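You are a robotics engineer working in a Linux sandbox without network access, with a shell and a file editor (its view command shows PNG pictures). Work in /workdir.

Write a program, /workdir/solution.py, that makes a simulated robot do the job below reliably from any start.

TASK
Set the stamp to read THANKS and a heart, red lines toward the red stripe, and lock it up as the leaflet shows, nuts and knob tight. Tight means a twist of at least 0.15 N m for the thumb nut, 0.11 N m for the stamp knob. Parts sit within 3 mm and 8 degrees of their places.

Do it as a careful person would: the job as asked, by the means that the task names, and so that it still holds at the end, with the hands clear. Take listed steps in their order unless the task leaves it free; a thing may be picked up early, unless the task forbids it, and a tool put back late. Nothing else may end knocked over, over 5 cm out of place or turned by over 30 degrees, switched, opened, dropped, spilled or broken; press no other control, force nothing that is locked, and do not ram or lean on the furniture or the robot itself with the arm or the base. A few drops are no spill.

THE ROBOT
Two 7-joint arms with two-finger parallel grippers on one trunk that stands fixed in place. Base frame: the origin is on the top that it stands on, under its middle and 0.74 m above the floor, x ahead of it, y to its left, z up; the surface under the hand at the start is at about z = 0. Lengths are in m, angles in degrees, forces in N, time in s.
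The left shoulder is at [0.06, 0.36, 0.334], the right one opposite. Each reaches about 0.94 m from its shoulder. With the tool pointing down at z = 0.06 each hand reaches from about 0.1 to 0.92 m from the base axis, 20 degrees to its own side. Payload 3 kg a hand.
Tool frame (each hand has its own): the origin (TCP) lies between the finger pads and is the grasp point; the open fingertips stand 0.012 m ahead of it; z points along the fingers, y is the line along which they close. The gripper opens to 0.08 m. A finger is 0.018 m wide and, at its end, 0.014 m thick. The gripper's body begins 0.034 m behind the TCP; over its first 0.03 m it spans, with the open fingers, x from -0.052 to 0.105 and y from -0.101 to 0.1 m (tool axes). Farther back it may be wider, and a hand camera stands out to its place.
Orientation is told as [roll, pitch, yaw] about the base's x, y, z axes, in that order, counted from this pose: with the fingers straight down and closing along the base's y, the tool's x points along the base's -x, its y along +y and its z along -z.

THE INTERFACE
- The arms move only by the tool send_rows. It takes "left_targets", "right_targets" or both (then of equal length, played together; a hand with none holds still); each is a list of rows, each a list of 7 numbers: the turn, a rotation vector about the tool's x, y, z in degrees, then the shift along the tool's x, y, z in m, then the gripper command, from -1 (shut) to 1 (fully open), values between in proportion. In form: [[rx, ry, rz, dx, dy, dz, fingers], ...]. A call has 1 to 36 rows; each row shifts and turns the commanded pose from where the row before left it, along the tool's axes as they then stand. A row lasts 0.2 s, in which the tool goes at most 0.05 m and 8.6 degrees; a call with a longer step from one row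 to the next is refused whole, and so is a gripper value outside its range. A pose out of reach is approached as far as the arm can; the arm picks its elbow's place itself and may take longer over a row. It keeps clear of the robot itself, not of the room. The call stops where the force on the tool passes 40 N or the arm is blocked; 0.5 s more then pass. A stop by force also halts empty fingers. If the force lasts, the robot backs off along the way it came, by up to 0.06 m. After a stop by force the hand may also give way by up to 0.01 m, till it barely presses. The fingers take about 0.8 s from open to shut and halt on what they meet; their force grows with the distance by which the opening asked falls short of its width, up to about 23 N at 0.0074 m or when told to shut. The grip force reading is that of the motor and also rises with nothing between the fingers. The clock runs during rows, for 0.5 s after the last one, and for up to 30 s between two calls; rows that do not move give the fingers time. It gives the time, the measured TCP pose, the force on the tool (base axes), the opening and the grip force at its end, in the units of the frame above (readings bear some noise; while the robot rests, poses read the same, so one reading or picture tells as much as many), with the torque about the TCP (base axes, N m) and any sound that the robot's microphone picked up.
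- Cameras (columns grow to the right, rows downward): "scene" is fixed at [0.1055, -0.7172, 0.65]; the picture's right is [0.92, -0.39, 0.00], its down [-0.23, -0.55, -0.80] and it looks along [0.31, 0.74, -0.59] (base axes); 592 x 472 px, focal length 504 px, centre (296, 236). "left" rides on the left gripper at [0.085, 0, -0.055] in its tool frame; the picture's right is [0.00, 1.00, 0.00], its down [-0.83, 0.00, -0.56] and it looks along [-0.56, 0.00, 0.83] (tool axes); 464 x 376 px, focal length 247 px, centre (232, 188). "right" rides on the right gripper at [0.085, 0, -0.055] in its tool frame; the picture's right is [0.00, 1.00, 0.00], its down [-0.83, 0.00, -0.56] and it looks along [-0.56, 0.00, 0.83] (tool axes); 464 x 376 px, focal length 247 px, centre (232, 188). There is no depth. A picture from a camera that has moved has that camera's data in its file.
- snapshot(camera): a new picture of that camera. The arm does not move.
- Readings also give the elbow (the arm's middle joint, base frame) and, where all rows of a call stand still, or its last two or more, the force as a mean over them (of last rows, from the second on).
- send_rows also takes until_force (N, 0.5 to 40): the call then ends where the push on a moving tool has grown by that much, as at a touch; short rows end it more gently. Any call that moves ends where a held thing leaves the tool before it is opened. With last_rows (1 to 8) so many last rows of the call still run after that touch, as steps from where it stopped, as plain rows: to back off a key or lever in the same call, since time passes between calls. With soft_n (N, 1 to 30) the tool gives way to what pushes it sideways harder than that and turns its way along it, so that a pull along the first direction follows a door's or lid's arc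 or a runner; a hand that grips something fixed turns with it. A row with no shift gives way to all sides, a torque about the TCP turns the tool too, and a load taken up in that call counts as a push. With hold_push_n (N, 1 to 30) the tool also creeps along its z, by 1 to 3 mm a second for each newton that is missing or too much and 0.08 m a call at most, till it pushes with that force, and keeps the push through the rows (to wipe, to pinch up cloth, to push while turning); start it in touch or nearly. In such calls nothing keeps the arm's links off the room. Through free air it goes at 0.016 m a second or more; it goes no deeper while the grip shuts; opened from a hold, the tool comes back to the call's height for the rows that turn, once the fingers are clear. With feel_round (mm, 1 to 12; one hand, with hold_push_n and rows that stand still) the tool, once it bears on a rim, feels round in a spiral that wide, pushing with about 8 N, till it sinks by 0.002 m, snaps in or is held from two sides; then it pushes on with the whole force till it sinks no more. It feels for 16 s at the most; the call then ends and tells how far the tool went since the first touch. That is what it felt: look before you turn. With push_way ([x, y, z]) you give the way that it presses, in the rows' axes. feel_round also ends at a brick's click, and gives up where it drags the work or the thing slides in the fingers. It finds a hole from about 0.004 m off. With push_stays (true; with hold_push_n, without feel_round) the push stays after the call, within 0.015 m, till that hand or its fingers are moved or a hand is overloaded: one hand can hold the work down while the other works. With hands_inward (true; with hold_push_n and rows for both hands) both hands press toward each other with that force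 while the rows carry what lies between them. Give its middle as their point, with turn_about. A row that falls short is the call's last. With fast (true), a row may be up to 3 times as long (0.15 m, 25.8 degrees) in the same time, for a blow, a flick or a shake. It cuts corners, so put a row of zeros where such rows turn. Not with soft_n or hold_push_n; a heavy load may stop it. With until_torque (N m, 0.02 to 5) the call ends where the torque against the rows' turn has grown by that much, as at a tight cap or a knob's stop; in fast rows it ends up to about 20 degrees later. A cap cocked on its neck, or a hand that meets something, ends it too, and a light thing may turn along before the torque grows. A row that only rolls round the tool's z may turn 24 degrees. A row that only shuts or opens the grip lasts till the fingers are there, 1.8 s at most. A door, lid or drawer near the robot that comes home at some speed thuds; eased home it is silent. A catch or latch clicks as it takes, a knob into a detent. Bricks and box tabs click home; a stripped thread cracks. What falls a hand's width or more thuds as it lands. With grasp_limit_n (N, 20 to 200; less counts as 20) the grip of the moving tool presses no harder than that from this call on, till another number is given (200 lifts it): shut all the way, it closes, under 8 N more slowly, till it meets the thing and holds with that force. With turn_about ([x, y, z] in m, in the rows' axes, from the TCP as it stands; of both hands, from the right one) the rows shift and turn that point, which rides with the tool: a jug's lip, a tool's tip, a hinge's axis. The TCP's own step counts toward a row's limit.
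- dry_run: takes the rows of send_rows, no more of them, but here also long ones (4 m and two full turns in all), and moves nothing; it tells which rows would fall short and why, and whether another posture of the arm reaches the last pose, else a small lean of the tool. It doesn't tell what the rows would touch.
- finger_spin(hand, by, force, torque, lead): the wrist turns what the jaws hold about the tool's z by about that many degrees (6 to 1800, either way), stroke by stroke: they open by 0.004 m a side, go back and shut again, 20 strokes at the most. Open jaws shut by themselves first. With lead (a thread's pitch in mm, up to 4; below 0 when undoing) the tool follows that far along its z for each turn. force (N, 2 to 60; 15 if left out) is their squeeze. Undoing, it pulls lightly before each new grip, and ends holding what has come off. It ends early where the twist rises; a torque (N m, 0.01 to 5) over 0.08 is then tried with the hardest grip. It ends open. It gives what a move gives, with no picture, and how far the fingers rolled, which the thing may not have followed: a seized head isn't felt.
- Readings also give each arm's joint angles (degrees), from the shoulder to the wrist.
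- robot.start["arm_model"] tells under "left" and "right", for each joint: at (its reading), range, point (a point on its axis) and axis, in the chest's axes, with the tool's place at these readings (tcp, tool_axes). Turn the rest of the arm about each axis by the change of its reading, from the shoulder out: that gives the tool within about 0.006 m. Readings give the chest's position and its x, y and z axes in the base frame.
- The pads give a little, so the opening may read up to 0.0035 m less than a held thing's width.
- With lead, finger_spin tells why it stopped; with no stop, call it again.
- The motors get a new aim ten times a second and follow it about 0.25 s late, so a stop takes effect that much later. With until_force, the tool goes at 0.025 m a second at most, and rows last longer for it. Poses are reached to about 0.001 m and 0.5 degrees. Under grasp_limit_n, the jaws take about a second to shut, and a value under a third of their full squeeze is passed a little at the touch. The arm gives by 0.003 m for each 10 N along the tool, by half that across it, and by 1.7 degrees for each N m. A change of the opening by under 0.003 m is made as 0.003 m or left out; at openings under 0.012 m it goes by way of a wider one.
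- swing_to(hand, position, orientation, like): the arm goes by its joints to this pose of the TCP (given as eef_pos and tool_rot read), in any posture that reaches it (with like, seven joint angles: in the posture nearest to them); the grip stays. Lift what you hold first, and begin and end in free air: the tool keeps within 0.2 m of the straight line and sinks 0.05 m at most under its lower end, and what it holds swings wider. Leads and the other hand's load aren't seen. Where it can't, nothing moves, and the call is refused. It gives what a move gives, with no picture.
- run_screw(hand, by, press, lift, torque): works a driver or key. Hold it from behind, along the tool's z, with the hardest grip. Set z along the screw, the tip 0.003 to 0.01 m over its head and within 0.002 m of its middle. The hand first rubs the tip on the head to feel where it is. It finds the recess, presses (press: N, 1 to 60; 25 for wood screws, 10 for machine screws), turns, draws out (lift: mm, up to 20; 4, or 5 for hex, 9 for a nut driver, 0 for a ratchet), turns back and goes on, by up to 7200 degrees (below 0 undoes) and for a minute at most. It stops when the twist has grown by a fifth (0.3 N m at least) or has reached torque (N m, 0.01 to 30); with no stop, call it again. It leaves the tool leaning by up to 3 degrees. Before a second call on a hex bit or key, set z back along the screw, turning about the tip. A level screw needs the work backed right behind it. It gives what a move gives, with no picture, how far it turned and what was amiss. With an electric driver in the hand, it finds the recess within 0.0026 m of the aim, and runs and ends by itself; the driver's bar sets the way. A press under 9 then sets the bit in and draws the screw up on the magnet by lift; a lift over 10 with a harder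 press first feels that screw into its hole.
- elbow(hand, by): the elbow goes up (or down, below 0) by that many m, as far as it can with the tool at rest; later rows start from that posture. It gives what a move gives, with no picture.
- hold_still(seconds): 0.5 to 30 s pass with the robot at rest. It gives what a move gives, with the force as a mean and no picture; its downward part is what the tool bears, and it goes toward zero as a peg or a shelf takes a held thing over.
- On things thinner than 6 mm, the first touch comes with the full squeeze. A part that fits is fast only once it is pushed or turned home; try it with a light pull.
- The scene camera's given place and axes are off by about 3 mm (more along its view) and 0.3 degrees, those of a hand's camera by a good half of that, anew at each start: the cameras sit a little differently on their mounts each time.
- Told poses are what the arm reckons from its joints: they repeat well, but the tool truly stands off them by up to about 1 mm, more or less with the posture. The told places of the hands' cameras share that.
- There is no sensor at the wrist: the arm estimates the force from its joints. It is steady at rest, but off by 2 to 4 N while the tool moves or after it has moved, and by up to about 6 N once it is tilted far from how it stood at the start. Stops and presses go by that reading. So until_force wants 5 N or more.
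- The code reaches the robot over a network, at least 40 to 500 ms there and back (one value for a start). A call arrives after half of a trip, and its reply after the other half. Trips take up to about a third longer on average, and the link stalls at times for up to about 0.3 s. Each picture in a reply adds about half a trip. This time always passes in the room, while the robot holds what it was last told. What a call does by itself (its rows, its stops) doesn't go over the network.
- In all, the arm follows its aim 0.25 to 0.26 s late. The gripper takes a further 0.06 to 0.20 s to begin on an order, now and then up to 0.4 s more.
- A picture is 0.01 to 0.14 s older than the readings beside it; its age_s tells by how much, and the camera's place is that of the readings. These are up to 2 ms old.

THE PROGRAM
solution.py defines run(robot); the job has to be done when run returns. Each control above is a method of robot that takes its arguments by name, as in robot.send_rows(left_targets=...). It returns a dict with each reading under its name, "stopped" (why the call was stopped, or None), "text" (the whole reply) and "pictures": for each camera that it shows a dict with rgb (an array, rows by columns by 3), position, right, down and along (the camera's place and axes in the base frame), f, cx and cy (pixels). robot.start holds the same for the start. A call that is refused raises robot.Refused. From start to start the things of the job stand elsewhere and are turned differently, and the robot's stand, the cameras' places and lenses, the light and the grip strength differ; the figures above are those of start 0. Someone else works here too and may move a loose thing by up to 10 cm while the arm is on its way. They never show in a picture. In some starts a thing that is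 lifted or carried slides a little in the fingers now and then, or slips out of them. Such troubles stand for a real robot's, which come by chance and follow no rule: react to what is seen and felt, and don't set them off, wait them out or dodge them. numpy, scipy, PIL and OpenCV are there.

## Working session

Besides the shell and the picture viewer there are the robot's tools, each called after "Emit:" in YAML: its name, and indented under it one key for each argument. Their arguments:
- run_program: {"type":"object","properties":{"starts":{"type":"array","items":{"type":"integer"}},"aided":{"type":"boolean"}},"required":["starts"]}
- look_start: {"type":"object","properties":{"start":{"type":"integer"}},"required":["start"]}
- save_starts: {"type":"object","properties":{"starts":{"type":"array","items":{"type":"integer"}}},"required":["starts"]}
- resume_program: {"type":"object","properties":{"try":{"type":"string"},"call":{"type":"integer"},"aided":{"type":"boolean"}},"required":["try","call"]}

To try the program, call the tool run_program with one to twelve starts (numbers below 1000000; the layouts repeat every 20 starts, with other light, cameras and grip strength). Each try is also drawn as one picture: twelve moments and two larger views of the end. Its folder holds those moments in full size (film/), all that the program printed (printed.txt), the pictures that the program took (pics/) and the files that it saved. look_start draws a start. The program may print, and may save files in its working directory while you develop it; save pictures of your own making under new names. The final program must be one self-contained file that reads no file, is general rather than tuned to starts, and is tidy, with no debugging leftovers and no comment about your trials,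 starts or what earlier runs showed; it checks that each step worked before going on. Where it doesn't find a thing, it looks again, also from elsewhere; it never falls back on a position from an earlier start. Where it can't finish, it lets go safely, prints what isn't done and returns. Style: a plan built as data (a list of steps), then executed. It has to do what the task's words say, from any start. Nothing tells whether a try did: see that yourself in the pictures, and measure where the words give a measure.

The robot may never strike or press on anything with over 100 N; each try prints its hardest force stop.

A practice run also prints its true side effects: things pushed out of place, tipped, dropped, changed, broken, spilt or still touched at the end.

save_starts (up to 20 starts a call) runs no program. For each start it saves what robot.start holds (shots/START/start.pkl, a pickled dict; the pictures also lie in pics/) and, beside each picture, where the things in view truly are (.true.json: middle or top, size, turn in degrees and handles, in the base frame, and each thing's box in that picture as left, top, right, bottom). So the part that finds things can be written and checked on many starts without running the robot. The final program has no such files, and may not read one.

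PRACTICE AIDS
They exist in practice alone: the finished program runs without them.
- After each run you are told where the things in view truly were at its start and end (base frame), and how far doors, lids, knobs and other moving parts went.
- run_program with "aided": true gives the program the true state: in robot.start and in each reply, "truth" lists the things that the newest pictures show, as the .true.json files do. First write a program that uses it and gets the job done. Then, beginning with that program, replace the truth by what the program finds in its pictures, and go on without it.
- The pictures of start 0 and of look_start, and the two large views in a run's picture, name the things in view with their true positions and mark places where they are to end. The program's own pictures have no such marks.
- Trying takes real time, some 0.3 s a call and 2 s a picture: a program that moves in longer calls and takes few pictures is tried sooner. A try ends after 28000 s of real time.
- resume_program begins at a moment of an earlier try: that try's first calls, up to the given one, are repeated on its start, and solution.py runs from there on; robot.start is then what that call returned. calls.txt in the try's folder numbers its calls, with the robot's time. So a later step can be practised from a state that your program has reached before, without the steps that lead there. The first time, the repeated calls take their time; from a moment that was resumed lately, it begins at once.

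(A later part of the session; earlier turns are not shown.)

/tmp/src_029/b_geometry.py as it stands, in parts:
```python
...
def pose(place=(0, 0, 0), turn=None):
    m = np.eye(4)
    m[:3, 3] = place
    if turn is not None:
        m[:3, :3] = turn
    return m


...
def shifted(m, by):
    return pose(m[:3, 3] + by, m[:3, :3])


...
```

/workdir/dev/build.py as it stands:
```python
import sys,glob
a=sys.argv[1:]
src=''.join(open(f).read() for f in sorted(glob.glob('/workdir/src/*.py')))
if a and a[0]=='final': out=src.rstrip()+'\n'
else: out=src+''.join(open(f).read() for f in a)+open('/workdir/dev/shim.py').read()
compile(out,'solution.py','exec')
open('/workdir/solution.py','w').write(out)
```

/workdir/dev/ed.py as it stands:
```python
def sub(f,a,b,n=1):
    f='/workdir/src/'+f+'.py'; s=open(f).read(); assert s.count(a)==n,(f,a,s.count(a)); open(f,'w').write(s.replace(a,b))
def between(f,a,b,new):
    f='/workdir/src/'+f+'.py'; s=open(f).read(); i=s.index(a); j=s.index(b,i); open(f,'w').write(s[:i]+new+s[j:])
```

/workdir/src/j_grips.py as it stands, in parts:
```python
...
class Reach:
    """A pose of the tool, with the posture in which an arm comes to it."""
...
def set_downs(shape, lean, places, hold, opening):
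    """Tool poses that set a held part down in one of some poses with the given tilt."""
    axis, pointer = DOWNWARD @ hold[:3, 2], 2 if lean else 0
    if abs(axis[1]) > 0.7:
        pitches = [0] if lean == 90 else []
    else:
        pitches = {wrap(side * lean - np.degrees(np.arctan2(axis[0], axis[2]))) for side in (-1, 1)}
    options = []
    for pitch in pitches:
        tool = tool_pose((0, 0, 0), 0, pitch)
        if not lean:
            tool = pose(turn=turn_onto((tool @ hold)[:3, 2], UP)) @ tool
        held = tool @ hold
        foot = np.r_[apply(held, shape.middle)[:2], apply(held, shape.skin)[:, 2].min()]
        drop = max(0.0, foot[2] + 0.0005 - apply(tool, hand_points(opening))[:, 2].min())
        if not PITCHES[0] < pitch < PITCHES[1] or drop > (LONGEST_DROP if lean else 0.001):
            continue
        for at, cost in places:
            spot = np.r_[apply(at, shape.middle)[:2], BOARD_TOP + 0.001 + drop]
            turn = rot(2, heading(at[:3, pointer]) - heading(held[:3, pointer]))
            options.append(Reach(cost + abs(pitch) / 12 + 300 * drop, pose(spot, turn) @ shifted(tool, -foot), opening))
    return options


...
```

```bash
cd /workdir; python3 - <<'E'
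import sys;sys.path.insert(0,'/workdir/dev')
from ed import *
sub('j_grips','''            options.append(Reach(cost + abs(pitch) / 12 + 300 * drop, pose(spot, turn) @ shifted(tool, -foot), opening))
''','''            there = pose(spot, turn) @ shifted(tool, -foot)
            options.append(Reach(cost + abs(pitch) / 12 + 300 * drop, there, opening))
''')
E
python3 dev/build.py dev/x_log.py; rm -rf /tmp/src_030; cp -r src /tmp/src_030
```

```text
(no output)
```

Emit:
run_program:
  starts: [71,72,73,74,75,76,77,78,79,90,89,88]
  aided: true

```text
start 71: the program ran to its end; ended at 1435 s after 496 calls; force stops 0; side effects: none; picture: runs/030_start71/film.png
truly, at the start (base frame, m): letter k block middle [0.216, 0.223, 0.021], turned -134.0 degrees; heart block middle [0.226, -0.051, 0.021], turned 14.0 degrees; letter a block middle [0.305, 0.099, 0.021], turned -152.0 degrees; letter s block middle [0.41, 0.316, 0.021], turned 154.0 degrees; letter t block middle [0.426, -0.056, 0.021], turned -9.0 degrees; letter n block middle [0.302, 0.167, 0.021], turned 6.0 degrees; letter h block middle [0.392, 0.228, 0.021], turned 14.0 degrees; locking plate middle [0.43, -0.372, 0.014], turned -146.0 degrees; thumb nut middle [0.308, -0.241, 0.013], turned -14.0 degrees; thumb nut middle [0.336, -0.328, 0.013], turned 35.0 degrees; stamp knob middle [0.274, -0.403, 0.021], turned -121.0 degrees; stamp leaflet middle [0.597, -0.035, 0.133], turned -89.0 degrees; letter e block middle [0.408, 0.141, 0.021], turned -90.0 degrees; stamp frame middle [0.353, -0.04, 0.029], turned -90.0 degrees; letter r block middle [0.268, 0.265, 0.021], turned 0.0 degrees; stamp parts board middle [0.323, -0.04, 0.008], turned -90.0 degrees
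truly, at the end (base frame, m): letter k block middle [0.353, -0.061, 0.021], turned -90.0 degrees; heart block middle [0.352, -0.103, 0.021], turned -90.0 degrees; letter a block middle [0.353, -0.018, 0.021], turned -90.0 degrees; letter s block middle [0.352, -0.082, 0.021], turned -90.0 degrees; letter t block middle [0.353, 0.024, 0.021], turned -90.0 degrees; letter n block middle [0.353, -0.039, 0.021], turned -90.0 degrees; letter h block middle [0.353, 0.003, 0.021], turned -90.0 degrees; locking plate middle [0.353, -0.04, 0.044], turned 90.0 degrees; thumb nut middle [0.353, 0.049, 0.049], turned -39.0 degrees; thumb nut middle [0.352, -0.127, 0.049], turned -4.0 degrees; stamp knob middle [0.353, -0.04, 0.066], turned 27.0 degrees; teal stitched napkin middle [0.286, 0.552, 0.001], its own corners [[0.418, 0.43, 0.001], [0.409, 0.674, 0.002], [0.163, 0.668, 0.001], [0.171, 0.424, 0.003]], 100% lying open

start 72: the program ran to its end; ended at 1051 s after 338 calls; force stops 0; side effects: none; picture: runs/030_start72/film.png
truly, at the start (base frame, m): letter k block middle [0.271, -0.009, 0.021], turned 154.0 degrees; heart block middle [0.343, 0.014, 0.021], turned -121.0 degrees; letter a block middle [0.271, 0.172, 0.021], turned 60.0 degrees; letter s block middle [0.303, 0.044, 0.021], turned -180.0 degrees; letter t block middle [0.47, 0.006, 0.021], turned -70.0 degrees; letter n block middle [0.322, -0.156, 0.021], turned 23.0 degrees; letter h block middle [0.253, 0.088, 0.021], turned 46.0 degrees; locking plate middle [0.459, -0.442, 0.02], turned -102.0 degrees; thumb nut middle [0.496, -0.332, 0.013], turned 15.0 degrees; thumb nut middle [0.396, -0.392, 0.013], turned 152.0 degrees; stamp knob middle [0.346, -0.448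, 0.021], turned -147.0 degrees; letter e block middle [0.458, 0.091, 0.021], turned -90.0 degrees; stamp leaflet middle [0.643, -0.09, 0.133], turned -90.0 degrees; stamp frame middle [0.403, -0.09, 0.029], turned -90.0 degrees; letter r block middle [0.318, 0.215, 0.021], turned 0.0 degrees; stamp parts board middle [0.373, -0.09, 0.008], turned -90.0 degrees
truly, at the end (base frame, m): letter k block middle [0.403, -0.11, 0.021], turned -90.0 degrees; heart block middle [0.402, -0.153, 0.021], turned -90.0 degrees; letter a block middle [0.403, -0.069, 0.021], turned -90.0 degrees; letter s block middle [0.403, -0.132, 0.021], turned -90.0 degrees; letter t block middle [0.403, -0.026, 0.021], turned -90.0 degrees; letter n block middle [0.403, -0.09, 0.021], turned -90.0 degrees; letter h block middle [0.403, -0.048, 0.021], turned -90.0 degrees; locking plate middle [0.403, -0.089, 0.044], turned -90.0 degrees; thumb nut middle [0.403, -0.002, 0.049], turned -4.0 degrees; thumb nut middle [0.403, -0.178, 0.049], turned 139.0 degrees; stamp knob middle [0.403, -0.089, 0.066], turned 80.0 degrees; teal stitched napkin middle [0.336, 0.502, 0.001], its own corners [[0.468, 0.38, 0.001], [0.459, 0.624, 0.002], [0.212, 0.618, 0.001], [0.221, 0.374, 0.003]], 100% lying open

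start 73: the program ran to its end; ended at 1219 s after 427 calls; force stops 0; side effects: none; picture: runs/030_start73/film.png
truly, at the start (base frame, m): letter k block middle [0.358, 0.354, 0.015], turned -78.0 degrees; heart block middle [0.284, 0.072, 0.021], turned -11.0 degrees; letter a block middle [0.398, 0.283, 0.021], turned 79.0 degrees; letter s block middle [0.293, -0.004, 0.021], turned -158.0 degrees; letter t block middle [0.323, 0.086, 0.021], turned -159.0 degrees; letter n block middle [0.3, 0.191, 0.021], turned -54.0 degrees; letter h block middle [0.205, 0.026, 0.021], turned 84.0 degrees; locking plate middle [0.413, -0.391, 0.014], turned 31.0 degrees; thumb nut middle [0.297, -0.297, 0.013], turned -170.0 degrees; thumb nut middle [0.432, -0.294, 0.013], turned 19.0 degrees; stamp knob middle [0.28, -0.182, 0.021], turned 178.0 degrees; stamp leaflet middle [0.601, -0.024, 0.133], turned -90.0 degrees; stamp frame middle [0.353, -0.04, 0.029], turned -90.0 degrees; stamp parts board middle [0.323, -0.04, 0.008], turned -90.0 degrees; letter e block middle [0.408, 0.141, 0.021], turned -90.0 degrees; letter r block middle [0.268, 0.265, 0.021], turned 0.0 degrees
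truly, at the end (base frame, m): heart block middle [0.352, -0.102, 0.021], turned -90.0 degrees; letter a block middle [0.352, -0.017, 0.021], turned -90.0 degrees; letter t block middle [0.352, 0.025, 0.021], turned -90.0 degrees; letter n block middle [0.352, -0.038, 0.021], turned -90.0 degrees; letter h block middle [0.352, 0.003, 0.021], turned -90.0 degrees; locking plate middle [0.352, -0.038, 0.044], turned 90.0 degrees; thumb nut middle [0.352, -0.127, 0.049], turned 160.0 degrees; thumb nut middle [0.352, 0.049, 0.049], turned -27.0 degrees; stamp knob middle [0.352, -0.038, 0.066], turned -153.0 degrees; teal stitched napkin middle [0.286, 0.552, 0.001], its own corners [[0.418, 0.43, 0.001], [0.409, 0.674, 0.002], [0.163, 0.668, 0.001], [0.171, 0.424, 0.003]], 100% lying open

start 74: the program ran to its end; ended at 1147 s after 386 calls; force stops 0; side effects: none; picture: runs/030_start74/film.png
truly, at the start (base frame, m): letter k block middle [0.437, 0.385, 0.021], turned 151.0 degrees; heart block middle [0.421, 0.475, 0.009], turned 158.0 degrees; letter a block middle [0.307, 0.403, 0.021], turned 178.0 degrees; letter s block middle [0.342, 0.091, 0.021], turned -139.0 degrees; letter t block middle [0.48, -0.067, 0.021], turned 13.0 degrees; letter n block middle [0.239, 0.016, 0.021], turned 81.0 degrees; letter h block middle [0.276, 0.054, 0.021], turned -102.0 degrees; locking plate middle [0.449, -0.23, 0.024], turned -91.0 degrees; thumb nut middle [0.346, -0.12, 0.013], turned -136.0 degrees; thumb nut middle [0.336, -0.333, 0.007], turned -88.0 degrees; stamp knob middle [0.389, -0.295, 0.021], turned -68.0 degrees; letter e block middle [0.458, 0.241, 0.021], turned -90.0 degrees; stamp leaflet middle [0.643, 0.06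, 0.133], turned -90.0 degrees; letter r block middle [0.318, 0.365, 0.021], turned 0.0 degrees; teal stitched napkin middle [0.336, 0.652, 0.001], its own corners [[0.468, 0.53, 0.001], [0.459, 0.774, 0.002], [0.213, 0.768, 0.001], [0.221, 0.524, 0.003]], 100% lying open; stamp frame middle [0.403, 0.06, 0.029], turned -90.0 degrees
truly, at the end (base frame, m): letter k block middle [0.403, 0.039, 0.021], turned -90.0 degrees; heart block middle [0.402, -0.003, 0.021], turned -90.0 degrees; letter a block middle [0.403, 0.081, 0.021], turned -90.0 degrees; letter s block middle [0.402, 0.018, 0.021], turned -90.0 degrees; letter t block middle [0.403, 0.123, 0.021], turned -90.0 degrees; letter n block middle [0.403, 0.06, 0.021], turned -90.0 degrees; letter h block middle [0.403, 0.102, 0.021], turned -90.0 degrees; locking plate middle [0.403, 0.06, 0.044], turned -90.0 degrees; thumb nut middle [0.404, 0.149, 0.049], turned -154.0 degrees; thumb nut middle [0.402, -0.027, 0.049], turned -110.0 degrees; stamp knob middle [0.403, 0.06, 0.066], turned 83.0 degrees; teal stitched napkin middle [0.336, 0.652, 0.001], its own corners [[0.468, 0.53, 0.001], [0.459, 0.774, 0.002], [0.213, 0.768, 0.001], [0.221, 0.524, 0.003]], 100% lying open; letter r block middle [0.318, 0.365, 0.021], turned 0.0 degrees

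start 75: the program ran to its end; ended at 1159 s after 364 calls; force stops 0; side effects: none; picture: runs/030_start75/film.png
truly, at the start (base frame, m): letter k block middle [0.367, 0.352, 0.015], turned -155.0 degrees; heart block middle [0.372, 0.234, 0.021], turned 42.0 degrees; letter a block middle [0.195, 0.113, 0.021], turned 63.0 degrees; letter s block middle [0.306, -0.099, 0.021], turned 174.0 degrees; letter t block middle [0.452, -0.024, 0.021], turned -38.0 degrees; letter n block middle [0.272, 0.033, 0.021], turned 8.0 degrees; letter h block middle [0.288, -0.03, 0.021], turned -51.0 degrees; locking plate middle [0.398, -0.285, 0.024], turned -90.0 degrees; thumb nut middle [0.455, -0.339, 0.013], turned 54.0 degrees; thumb nut middle [0.296, -0.149, 0.013], turned -136.0 degrees; stamp knob middle [0.303, -0.358, 0.021], turned 59.0 degrees; stamp leaflet middle [0.593, -0.04, 0.133], turned -90.0 degrees; letter e block middle [0.408, 0.141, 0.021], turned -90.0 degrees; stamp frame middle [0.353, -0.04, 0.029], turned -90.0 degrees; stamp parts board middle [0.323, -0.04, 0.008], turned -90.0 degrees; letter r block middle [0.268, 0.265, 0.021], turned 0.0 degrees
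truly, at the end (base frame, m): letter k block middle [0.353, -0.062, 0.021], turned -90.0 degrees; heart block middle [0.353, -0.104, 0.021], turned -90.0 degrees; letter a block middle [0.353, -0.02, 0.021], turned -90.0 degrees; letter s block middle [0.353, -0.083, 0.021], turned -90.0 degrees; letter t block middle [0.353, 0.023, 0.021], turned -90.0 degrees; letter n block middle [0.353, -0.041, 0.021], turned -90.0 degrees; letter h block middle [0.353, 0.001, 0.021], turned -90.0 degrees; locking plate middle [0.352, -0.041, 0.044], turned -90.0 degrees; thumb nut middle [0.352, -0.129, 0.049], turned 1.0 degrees; thumb nut middle [0.353, 0.047, 0.049], turned -156.0 degrees; stamp knob middle [0.352, -0.041, 0.066], turned 159.0 degrees; teal stitched napkin middle [0.286, 0.552, 0.001], its own corners [[0.418, 0.43, 0.001], [0.409, 0.674, 0.002], [0.163, 0.668, 0.001], [0.171, 0.424, 0.003]], 100% lying open

start 76: the program ran to its end; ended at 1179 s after 380 calls; force stops 0; side effects: none; picture: runs/030_start76/film.png
truly, at the start (base frame, m): letter k block middle [0.227, 0.279, 0.021], turned -120.0 degrees; heart block middle [0.442, 0.404, 0.015], turned -107.0 degrees; letter a block middle [0.33, 0.118, 0.021], turned 111.0 degrees; letter s block middle [0.269, 0.329, 0.021], turned -84.0 degrees; letter t block middle [0.394, 0.17, 0.021], turned -9.0 degrees; letter n block middle [0.316, 0.176, 0.021], turned 147.0 degrees; letter h block middle [0.248, 0.222, 0.021], turned -45.0 degrees; locking plate middle [0.41, -0.289, 0.014], turned -70.0 degrees; thumb nut middle [0.514, -0.28, 0.013], turned 157.0 degrees; thumb nut middle [0.353, -0.079, 0.013], turned 168.0 degrees; stamp knob middle [0.328, -0.305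, 0.028], turned -90.0 degrees; letter e block middle [0.458, 0.191, 0.021], turned -90.0 degrees; letter r block middle [0.318, 0.315, 0.021], turned 0.0 degrees; stamp leaflet middle [0.643, 0.01, 0.133], turned -90.0 degrees; stamp frame middle [0.403, 0.01, 0.029], turned -90.0 degrees; stamp parts board middle [0.373, 0.01, 0.008], turned -90.0 degrees
truly, at the end (base frame, m): letter k block middle [0.403, -0.012, 0.021], turned -90.0 degrees; heart block middle [0.403, -0.054, 0.021], turned -90.0 degrees; letter a block middle [0.402, 0.031, 0.021], turned -90.0 degrees; letter s block middle [0.402, -0.033, 0.021], turned -90.0 degrees; letter t block middle [0.403, 0.072, 0.021], turned -90.0 degrees; letter n block middle [0.403, 0.01, 0.021], turned -90.0 degrees; letter h block middle [0.402, 0.051, 0.021], turned -90.0 degrees; locking plate middle [0.403, 0.009, 0.044], turned -90.0 degrees; thumb nut middle [0.403, -0.078, 0.049], turned 132.0 degrees; thumb nut middle [0.403, 0.098, 0.049], turned 146.0 degrees; stamp knob middle [0.403, 0.009, 0.066], turned -89.0 degrees; teal stitched napkin middle [0.336, 0.602, 0.001], its own corners [[0.468, 0.48, 0.001], [0.459, 0.724, 0.002], [0.212, 0.718, 0.001], [0.221, 0.474, 0.003]], 100% lying open; letter r block middle [0.318, 0.315, 0.021], turned 0.0 degrees

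start 77: the program ran to its end; ended at 1498 s after 481 calls; force stops 0; side effects: none; picture: runs/030_start77/film.png
truly, at the start (base frame, m): letter k block middle [0.177, 0.168, 0.021], turned -45.0 degrees; heart block middle [0.216, 0.096, 0.021], turned 160.0 degrees; letter a block middle [0.384, 0.283, 0.021], turned 66.0 degrees; letter s block middle [0.285, 0.378, 0.021], turned -114.0 degrees; letter t block middle [0.46, 0.151, 0.021], turned -117.0 degrees; letter n block middle [0.179, -0.003, 0.021], turned -138.0 degrees; letter h block middle [0.249, -0.044, 0.021], turned 127.0 degrees; locking plate middle [0.364, -0.322, 0.021], turned -151.0 degrees; thumb nut middle [0.342, -0.283, 0.013], turned 178.0 degrees; thumb nut middle [0.302, -0.132, 0.013], turned -166.0 degrees; stamp knob middle [0.293, -0.204, 0.021], turned 118.0 degrees; stamp leaflet middle [0.593, 0.01, 0.133], turned -90.0 degrees; letter e block middle [0.408, 0.191, 0.021], turned -90.0 degrees; stamp frame middle [0.353, 0.01, 0.029], turned -90.0 degrees
truly, at the end (base frame, m): letter k block middle [0.352, -0.01, 0.021], turned -89.0 degrees; heart block middle [0.353, -0.053, 0.021], turned -90.0 degrees; letter a block middle [0.352, 0.032, 0.021], turned -90.0 degrees; letter s block middle [0.352, -0.031, 0.021], turned -89.0 degrees; letter t block middle [0.352, 0.074, 0.021], turned -90.0 degrees; letter n block middle [0.352, 0.011, 0.021], turned -89.0 degrees; letter h block middle [0.352, 0.053, 0.021], turned -90.0 degrees; locking plate middle [0.352, 0.011, 0.044], turned 90.0 degrees; thumb nut middle [0.353, -0.077, 0.049], turned 161.0 degrees; thumb nut middle [0.352, 0.099, 0.049], turned 176.0 degrees; stamp knob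 middle [0.352, 0.011, 0.066], turned -149.0 degrees; teal stitched napkin middle [0.286, 0.602, 0.001], its own corners [[0.418, 0.48, 0.001], [0.409, 0.724, 0.002], [0.163, 0.718, 0.001], [0.171, 0.474, 0.003]], 100% lying open

start 78: the program ran to its end; ended at 1152 s after 383 calls; force stops 0; side effects: none; picture: runs/030_start78/film.png
truly, at the start (base frame, m): letter k block middle [0.427, 0.277, 0.021], turned 10.0 degrees; heart block middle [0.272, 0.25, 0.021], turned 27.0 degrees; letter a block middle [0.417, 0.355, 0.021], turned 80.0 degrees; letter s block middle [0.285, 0.192, 0.021], turned 89.0 degrees; letter t block middle [0.518, -0.1, 0.021], turned 98.0 degrees; letter n block middle [0.323, 0.356, 0.021], turned 27.0 degrees; letter h block middle [0.261, 0.002, 0.021], turned 84.0 degrees; locking plate middle [0.447, -0.356, 0.019], turned -89.0 degrees; thumb nut middle [0.518, -0.287, 0.013], turned -58.0 degrees; thumb nut middle [0.389, -0.239, 0.013], turned 70.0 degrees; stamp knob middle [0.333, -0.358, 0.021], turned 120.0 degrees; letter e block middle [0.458, 0.191, 0.021], turned -90.0 degrees; stamp leaflet middle [0.643, 0.01, 0.133], turned -90.0 degrees; stamp frame middle [0.403, 0.01, 0.029], turned -90.0 degrees; stamp parts board middle [0.373, 0.01, 0.008], turned -90.0 degrees; letter r block middle [0.318, 0.315, 0.021], turned 0.0 degrees
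truly, at the end (base frame, m): letter k block middle [0.403, -0.011, 0.021], turned -89.0 degrees; heart block middle [0.403, -0.053, 0.021], turned -90.0 degrees; letter a block middle [0.402, 0.031, 0.021], turned -89.0 degrees; letter s block middle [0.403, -0.032, 0.021], turned -90.0 degrees; letter t block middle [0.402, 0.073, 0.021], turned -90.0 degrees; letter n block middle [0.402, 0.01, 0.021], turned -90.0 degrees; letter h block middle [0.402, 0.052, 0.021], turned -90.0 degrees; locking plate middle [0.403, 0.01, 0.044], turned 90.0 degrees; thumb nut middle [0.403, -0.078, 0.049], turned -83.0 degrees; thumb nut middle [0.402, 0.098, 0.049], turned 48.0 degrees; stamp knob middle [0.403, 0.01, 0.066], turned 118.0 degrees; teal stitched napkin middle [0.336, 0.602, 0.001], its own corners [[0.468, 0.48, 0.001], [0.459, 0.724, 0.002], [0.213, 0.718, 0.001], [0.221, 0.474, 0.003]], 100% lying open; letter r block middle [0.318, 0.315, 0.021], turned 0.0 degrees

start 79: the program ran to its end; ended at 1174 s after 400 calls; force stops 0; side effects: none; picture: runs/030_start79/film.png
truly, at the start (base frame, m): letter k block middle [0.314, 0.408, 0.021], turned 153.0 degrees; heart block middle [0.224, 0.067, 0.021], turned 76.0 degrees; letter a block middle [0.303, 0.099, 0.021], turned -58.0 degrees; letter s block middle [0.184, 0.202, 0.021], turned -150.0 degrees; letter t block middle [0.403, 0.028, 0.021], turned 103.0 degrees; letter n block middle [0.203, 0.153, 0.021], turned 170.0 degrees; letter h block middle [0.256, -0.011, 0.021], turned -138.0 degrees; locking plate middle [0.444, -0.256, 0.02], turned -8.0 degrees; thumb nut middle [0.463, -0.194, 0.013], turned 45.0 degrees; thumb nut middle [0.277, -0.062,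 0.013], turned -138.0 degrees; stamp knob middle [0.288, -0.12, 0.021], turned -40.0 degrees; stamp leaflet middle [0.593, 0.06, 0.133], turned -90.0 degrees; letter e block middle [0.408, 0.241, 0.021], turned -90.0 degrees; stamp frame middle [0.353, 0.06, 0.029], turned -90.0 degrees; letter r block middle [0.268, 0.365, 0.021], turned 0.0 degrees; stamp parts board middle [0.323, 0.06, 0.008], turned -90.0 degrees
truly, at the end (base frame, m): letter k block middle [0.354, 0.039, 0.021], turned -90.0 degrees; heart block middle [0.354, -0.003, 0.021], turned -89.0 degrees; letter a block middle [0.353, 0.081, 0.021], turned -90.0 degrees; letter s block middle [0.353, 0.018, 0.021], turned -89.0 degrees; letter t block middle [0.352, 0.123, 0.021], turned -89.0 degrees; letter n block middle [0.353, 0.06, 0.021], turned -90.0 degrees; letter h block middle [0.353, 0.102, 0.021], turned -89.0 degrees; locking plate middle [0.353, 0.061, 0.044], turned 90.0 degrees; thumb nut middle [0.354, -0.028, 0.049], turned 30.0 degrees; thumb nut middle [0.352, 0.148, 0.049], turned -156.0 degrees; stamp knob middle [0.353, 0.061, 0.066], turned 99.0 degrees; teal stitched napkin middle [0.286, 0.652, 0.001], its own corners [[0.418, 0.53, 0.001], [0.409, 0.774, 0.002], [0.162, 0.768, 0.001], [0.171, 0.524, 0.003]], 100% lying open; letter r block middle [0.268, 0.365, 0.021], turned 0.0 degrees

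start 90: the program ran to its end; ended at 1073 s after 345 calls; force stops 0; side effects: none; picture: runs/030_start90/film.png
truly, at the start (base frame, m): letter k block middle [0.378, 0.271, 0.021], turned 69.0 degrees; heart block middle [0.331, 0.17, 0.021], turned 63.0 degrees; letter a block middle [0.283, 0.241, 0.021], turned -60.0 degrees; letter s block middle [0.308, 0.12, 0.021], turned 146.0 degrees; letter t block middle [0.5, 0.04, 0.021], turned 160.0 degrees; letter n block middle [0.276, 0.301, 0.021], turned 10.0 degrees; letter h block middle [0.385, 0.382, 0.021], turned 162.0 degrees; locking plate middle [0.448, -0.235, 0.024], turned -90.0 degrees; thumb nut middle [0.325, -0.158, 0.013], turned -119.0 degrees; thumb nut middle [0.422, -0.368, 0.013], turned 7.0 degrees; stamp knob middle [0.358, -0.228, 0.021], turned 67.0 degrees; letter e block middle [0.458, 0.191, 0.021], turned -90.0 degrees; stamp leaflet middle [0.644, 0.025, 0.133], turned -90.0 degrees; letter r block middle [0.318, 0.315, 0.021], turned 0.0 degrees; stamp frame middle [0.403, 0.01, 0.029], turned -90.0 degrees; stamp parts board middle [0.373, 0.01, 0.008], turned -90.0 degrees
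truly, at the end (base frame, m): letter k block middle [0.403, -0.01, 0.021], turned -90.0 degrees; heart block middle [0.403, -0.052, 0.021], turned -90.0 degrees; letter a block middle [0.403, 0.032, 0.021], turned -90.0 degrees; letter s block middle [0.403, -0.031, 0.021], turned -90.0 degrees; letter t block middle [0.403, 0.074, 0.021], turned -90.0 degrees; letter n block middle [0.403, 0.011, 0.021], turned -90.0 degrees; letter h block middle [0.403, 0.053, 0.021], turned -90.0 degrees; locking plate middle [0.402, 0.011, 0.044], turned -90.0 degrees; thumb nut middle [0.403, 0.099, 0.049], turned -131.0 degrees; thumb nut middle [0.403, -0.077, 0.049], turned -13.0 degrees; stamp knob middle [0.402, 0.011, 0.066], turned 82.0 degrees; teal stitched napkin middle [0.336, 0.602, 0.001], its own corners [[0.468, 0.48, 0.001], [0.459, 0.724, 0.002], [0.213, 0.718, 0.001], [0.221, 0.474, 0.003]], 100% lying open; letter r block middle [0.318, 0.315, 0.021], turned 0.0 degrees

start 89: the program ran to its end; ended at 1321 s after 457 calls; force stops 0; side effects: none; picture: runs/030_start89/film.png
truly, at the start (base frame, m): letter k block middle [0.368, 0.518, 0.009], turned 33.0 degrees; heart block middle [0.333, 0.528, 0.009], turned 130.0 degrees; letter a block middle [0.461, 0.426, 0.021], turned 47.0 degrees; letter s block middle [0.454, 0.5, 0.015], turned -144.0 degrees; letter t block middle [0.477, 0.176, 0.021], turned -77.0 degrees; letter n block middle [0.258, 0.163, 0.021], turned 51.0 degrees; letter h block middle [0.27, 0.037, 0.021], turned -11.0 degrees; locking plate middle [0.323, -0.126, 0.014], turned -4.0 degrees; thumb nut middle [0.328, 0.005, 0.013], turned -118.0 degrees; thumb nut middle [0.377, -0.275, 0.01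], turned -53.0 degrees; stamp knob middle [0.507, -0.208, 0.021], turned -137.0 degrees; letter e block middle [0.458, 0.291, 0.021], turned -90.0 degrees; stamp leaflet middle [0.643, 0.11, 0.133], turned -90.0 degrees; letter r block middle [0.318, 0.415, 0.021], turned 0.0 degrees; stamp frame middle [0.403, 0.11, 0.029], turned -90.0 degrees; stamp parts board middle [0.373, 0.11, 0.008], turned -90.0 degrees
truly, at the end (base frame, m): letter k block middle [0.404, 0.088, 0.021], turned -90.0 degrees; heart block middle [0.403, 0.046, 0.021], turned -91.0 degrees; letter a block middle [0.403, 0.13, 0.021], turned -90.0 degrees; letter s block middle [0.403, 0.067, 0.021], turned -90.0 degrees; letter t block middle [0.404, 0.172, 0.021], turned -90.0 degrees; letter n block middle [0.403, 0.109, 0.021], turned -90.0 degrees; letter h block middle [0.404, 0.151, 0.021], turned -90.0 degrees; locking plate middle [0.404, 0.109, 0.044], turned -90.0 degrees; thumb nut middle [0.404, 0.197, 0.049], turned -130.0 degrees; thumb nut middle [0.403, 0.021, 0.049], turned 0.0 degrees; stamp knob middle [0.404, 0.109, 0.066], turned 67.0 degrees; teal stitched napkin middle [0.336, 0.702, 0.001], its own corners [[0.468, 0.58, 0.001], [0.459, 0.824, 0.002], [0.213, 0.818, 0.001], [0.221, 0.574, 0.003]], 100% lying open; letter r block middle [0.318, 0.415, 0.021], turned 0.0 degrees

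start 88: the program ran to its end; ended at 1302 s after 418 calls; force stops 0; side effects: none; picture: runs/030_start88/film.png
truly, at the start (base frame, m): letter k block middle [0.271, 0.277, 0.021], turned -46.0 degrees; heart block middle [0.237, 0.346, 0.021], turned -96.0 degrees; letter a block middle [0.245, 0.417, 0.021], turned -100.0 degrees; letter s block middle [0.219, 0.105, 0.021], turned 74.0 degrees; letter t block middle [0.472, 0.212, 0.021], turned -76.0 degrees; letter n block middle [0.281, 0.314, 0.021], turned 0.0 degrees; letter h block middle [0.253, 0.194, 0.021], turned 134.0 degrees; locking plate middle [0.405, -0.279, 0.012], turned -179.0 degrees; thumb nut middle [0.49, -0.125, 0.013], turned 20.0 degrees; thumb nut middle [0.398, -0.209, 0.013], turned 144.0 degrees; stamp knob middle [0.501, -0.18, 0.021], turned 130.0 degrees; letter e block middle [0.458, 0.291, 0.021], turned -90.0 degrees; letter r block middle [0.318, 0.415, 0.021], turned 0.0 degrees; stamp leaflet middle [0.643, 0.11, 0.133], turned -90.0 degrees; stamp frame middle [0.403, 0.11, 0.029], turned -90.0 degrees; stamp parts board middle [0.373, 0.11, 0.008], turned -90.0 degrees
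truly, at the end (base frame, m): letter k block middle [0.403, 0.088, 0.021], turned -90.0 degrees; heart block middle [0.403, 0.046, 0.021], turned -90.0 degrees; letter a block middle [0.403, 0.13, 0.021], turned -90.0 degrees; letter s block middle [0.403, 0.067, 0.021], turned -91.0 degrees; letter t block middle [0.404, 0.173, 0.021], turned -90.0 degrees; letter h block middle [0.404, 0.152, 0.021], turned -90.0 degrees; locking plate middle [0.404, 0.109, 0.044], turned 90.0 degrees; thumb nut middle [0.404, 0.197, 0.049], turned -1.0 degrees; thumb nut middle [0.402, 0.021, 0.049], turned 122.0 degrees; stamp knob middle [0.404, 0.109, 0.066], turned 114.0 degrees; teal stitched napkin middle [0.336, 0.702, 0.001], its own corners [[0.468, 0.58, 0.001], [0.459, 0.824, 0.002], [0.212, 0.818, 0.001], [0.221, 0.574, 0.003]], 100% lying open; letter r block middle [0.318, 0.415, 0.021], turned 0.0 degrees
```

```bash
cd /workdir && ls runs | grep '^030' && python3 dev/dig.py runs/030_start* | grep -v -E ': [LR][0-9]+( feel2 s s( s)?)?$' | grep -v 'real time' | grep -v -E 'knob: [LR][0-9]+ set_down (REF )?[LR]0 feel2 s s s$' | cut -c1-520
```

```text
030_start71
030_start72
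030_start73
030_start74
030_start75
030_start76
030_start77
030_start78
030_start79
030_start88
030_start89
030_start90
== runs/030_start71
#128 t246 K block: R0 set_down R0
#218 t420 lay the plat: L10 set_down L0
#292 t719 right thumb : L0 !#303 the left hand did not arrive: stopped in row 9 ( L0 feel2 s s s
#336 t944 knob: R50 [#349 s0.81 -2,-0,2 0d] set_down L0 set_down L25 set_down !#391 the left arm did not arrive: stopped (left hand) L30 set_down L10 !#419 the knob is no longer where it was L10 set_down L15 set_down REF L10 feel2 s s s
== runs/030_start72
#195 t339 lay the plat: R0 [#206 s0.90 -2,0,0 2d]
#282 t802 knob: R45 [#293 s0.88 -2,0,2 0d] set_down REF L0 feel2 s s s
== runs/030_start73
#77 t142 A block: R0 !#91 the right arm did not arrive: stopped (right han R0 set_down L30 set_down R0
#164 t331 N block: R0 feel4
#258 t479 lay the plat: R0 feel4
#284 t521 left thumb n: L0 !#297 the left hand did not arrive: stopped in row 5 ( L0 feel4 s s s
#328 t734 right thumb : L0 feel4 s s s
#372 t949 knob: L15 set_down REF [#387 s0.87 -2,-0,1 0d] L0 feel2 s s s
== runs/030_start74
#75 t134 A block: R20 set_down R0
#193 t346 heart block: L50 !#200 the block is no longer where it was L30 set_down REF R0
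== runs/030_start75
#197 t384 lay the plat: L0 [#208 s0.90 2,-0,-0 0d]
#286 t856 knob: L10 set_down L30 set_down REF L0 feel2 s s s
== runs/030_start76
#55 t120 H block: R0 !#65 the fingers missed the block R30 set_down R0
#168 t330 K block: R20 set_down R0
== runs/030_start77
#29 t74 T block: R20 set_down !#49 the right hand did not arrive: stopped in row 5  R30 !#79 the block is no longer where it was R30 [#90 s0.44 -0,0,0 0d] set_down R0 set_down R0
#242 t547 S block: R20 set_down R0
#284 t637 heart block: R0 !#295 the right hand did not arrive: stopped in row 9  R0
#321 t707 lay the plat: L0 set_down [#336 s0.41 -0,0,-0 2d] L0
#366 t801 left thumb n: L0 feel4 s s s
#398 t1008 right thumb : L0 feel4 s s s
#428 t1219 knob: L15 set_down REF [#443 s0.83 -2,-0,1 0d] L0 feel2 s s s
== runs/030_start78
#29 t70 T block: R0 set_down L0
#174 t330 S block: R0 feel4
#221 t417 lay the plat: R0 feel4
#309 t866 knob: L5 set_down L35 set_down L0 feel2 s s s
== runs/030_start79
#123 t215 K block: R30 set_down R0
#166 t290 S block: R10 set_down R10 set_down REF R0
== runs/030_start88
#77 t157 A block: L40 set_down R0
#123 t257 N block: R10 set_down R0
#211 t434 heart block: R30 set_down R10
#253 t508 lay the plat: L0 [#264 s0.67 -2,0,-0 2d] set_down L0
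== runs/030_start89
#76 t143 A block: L0 [#91 s0.75 0,0,2 0d]
#125 t226 K block: L0 set_down L30 [#158 s0.84 -2,0,1 0d] set_down REF R0
#221 t424 heart block: L50 [#255 s0.80 -2,0,2 0d] set_down REF R0
#292 t569 lay the plat: L0 feel4
#380 t1025 knob: R5 set_down R35 set_down REF R0 feel2 s s s
== runs/030_start90
```

```bash
cd /workdir; wc -l src/*.py; diff -r src /tmp/src_030 && echo same
```

```text
   18 src/a_head.py
  152 src/b_geometry.py
  107 src/c_kinematics.py
  247 src/d_arm.py
  163 src/e_shapes.py
  210 src/f_view.py
   62 src/g_labels.py
  288 src/h_bench.py
   28 src/i_plan.py
  259 src/j_grips.py
  380 src/k_job.py
 1914 total
same
```

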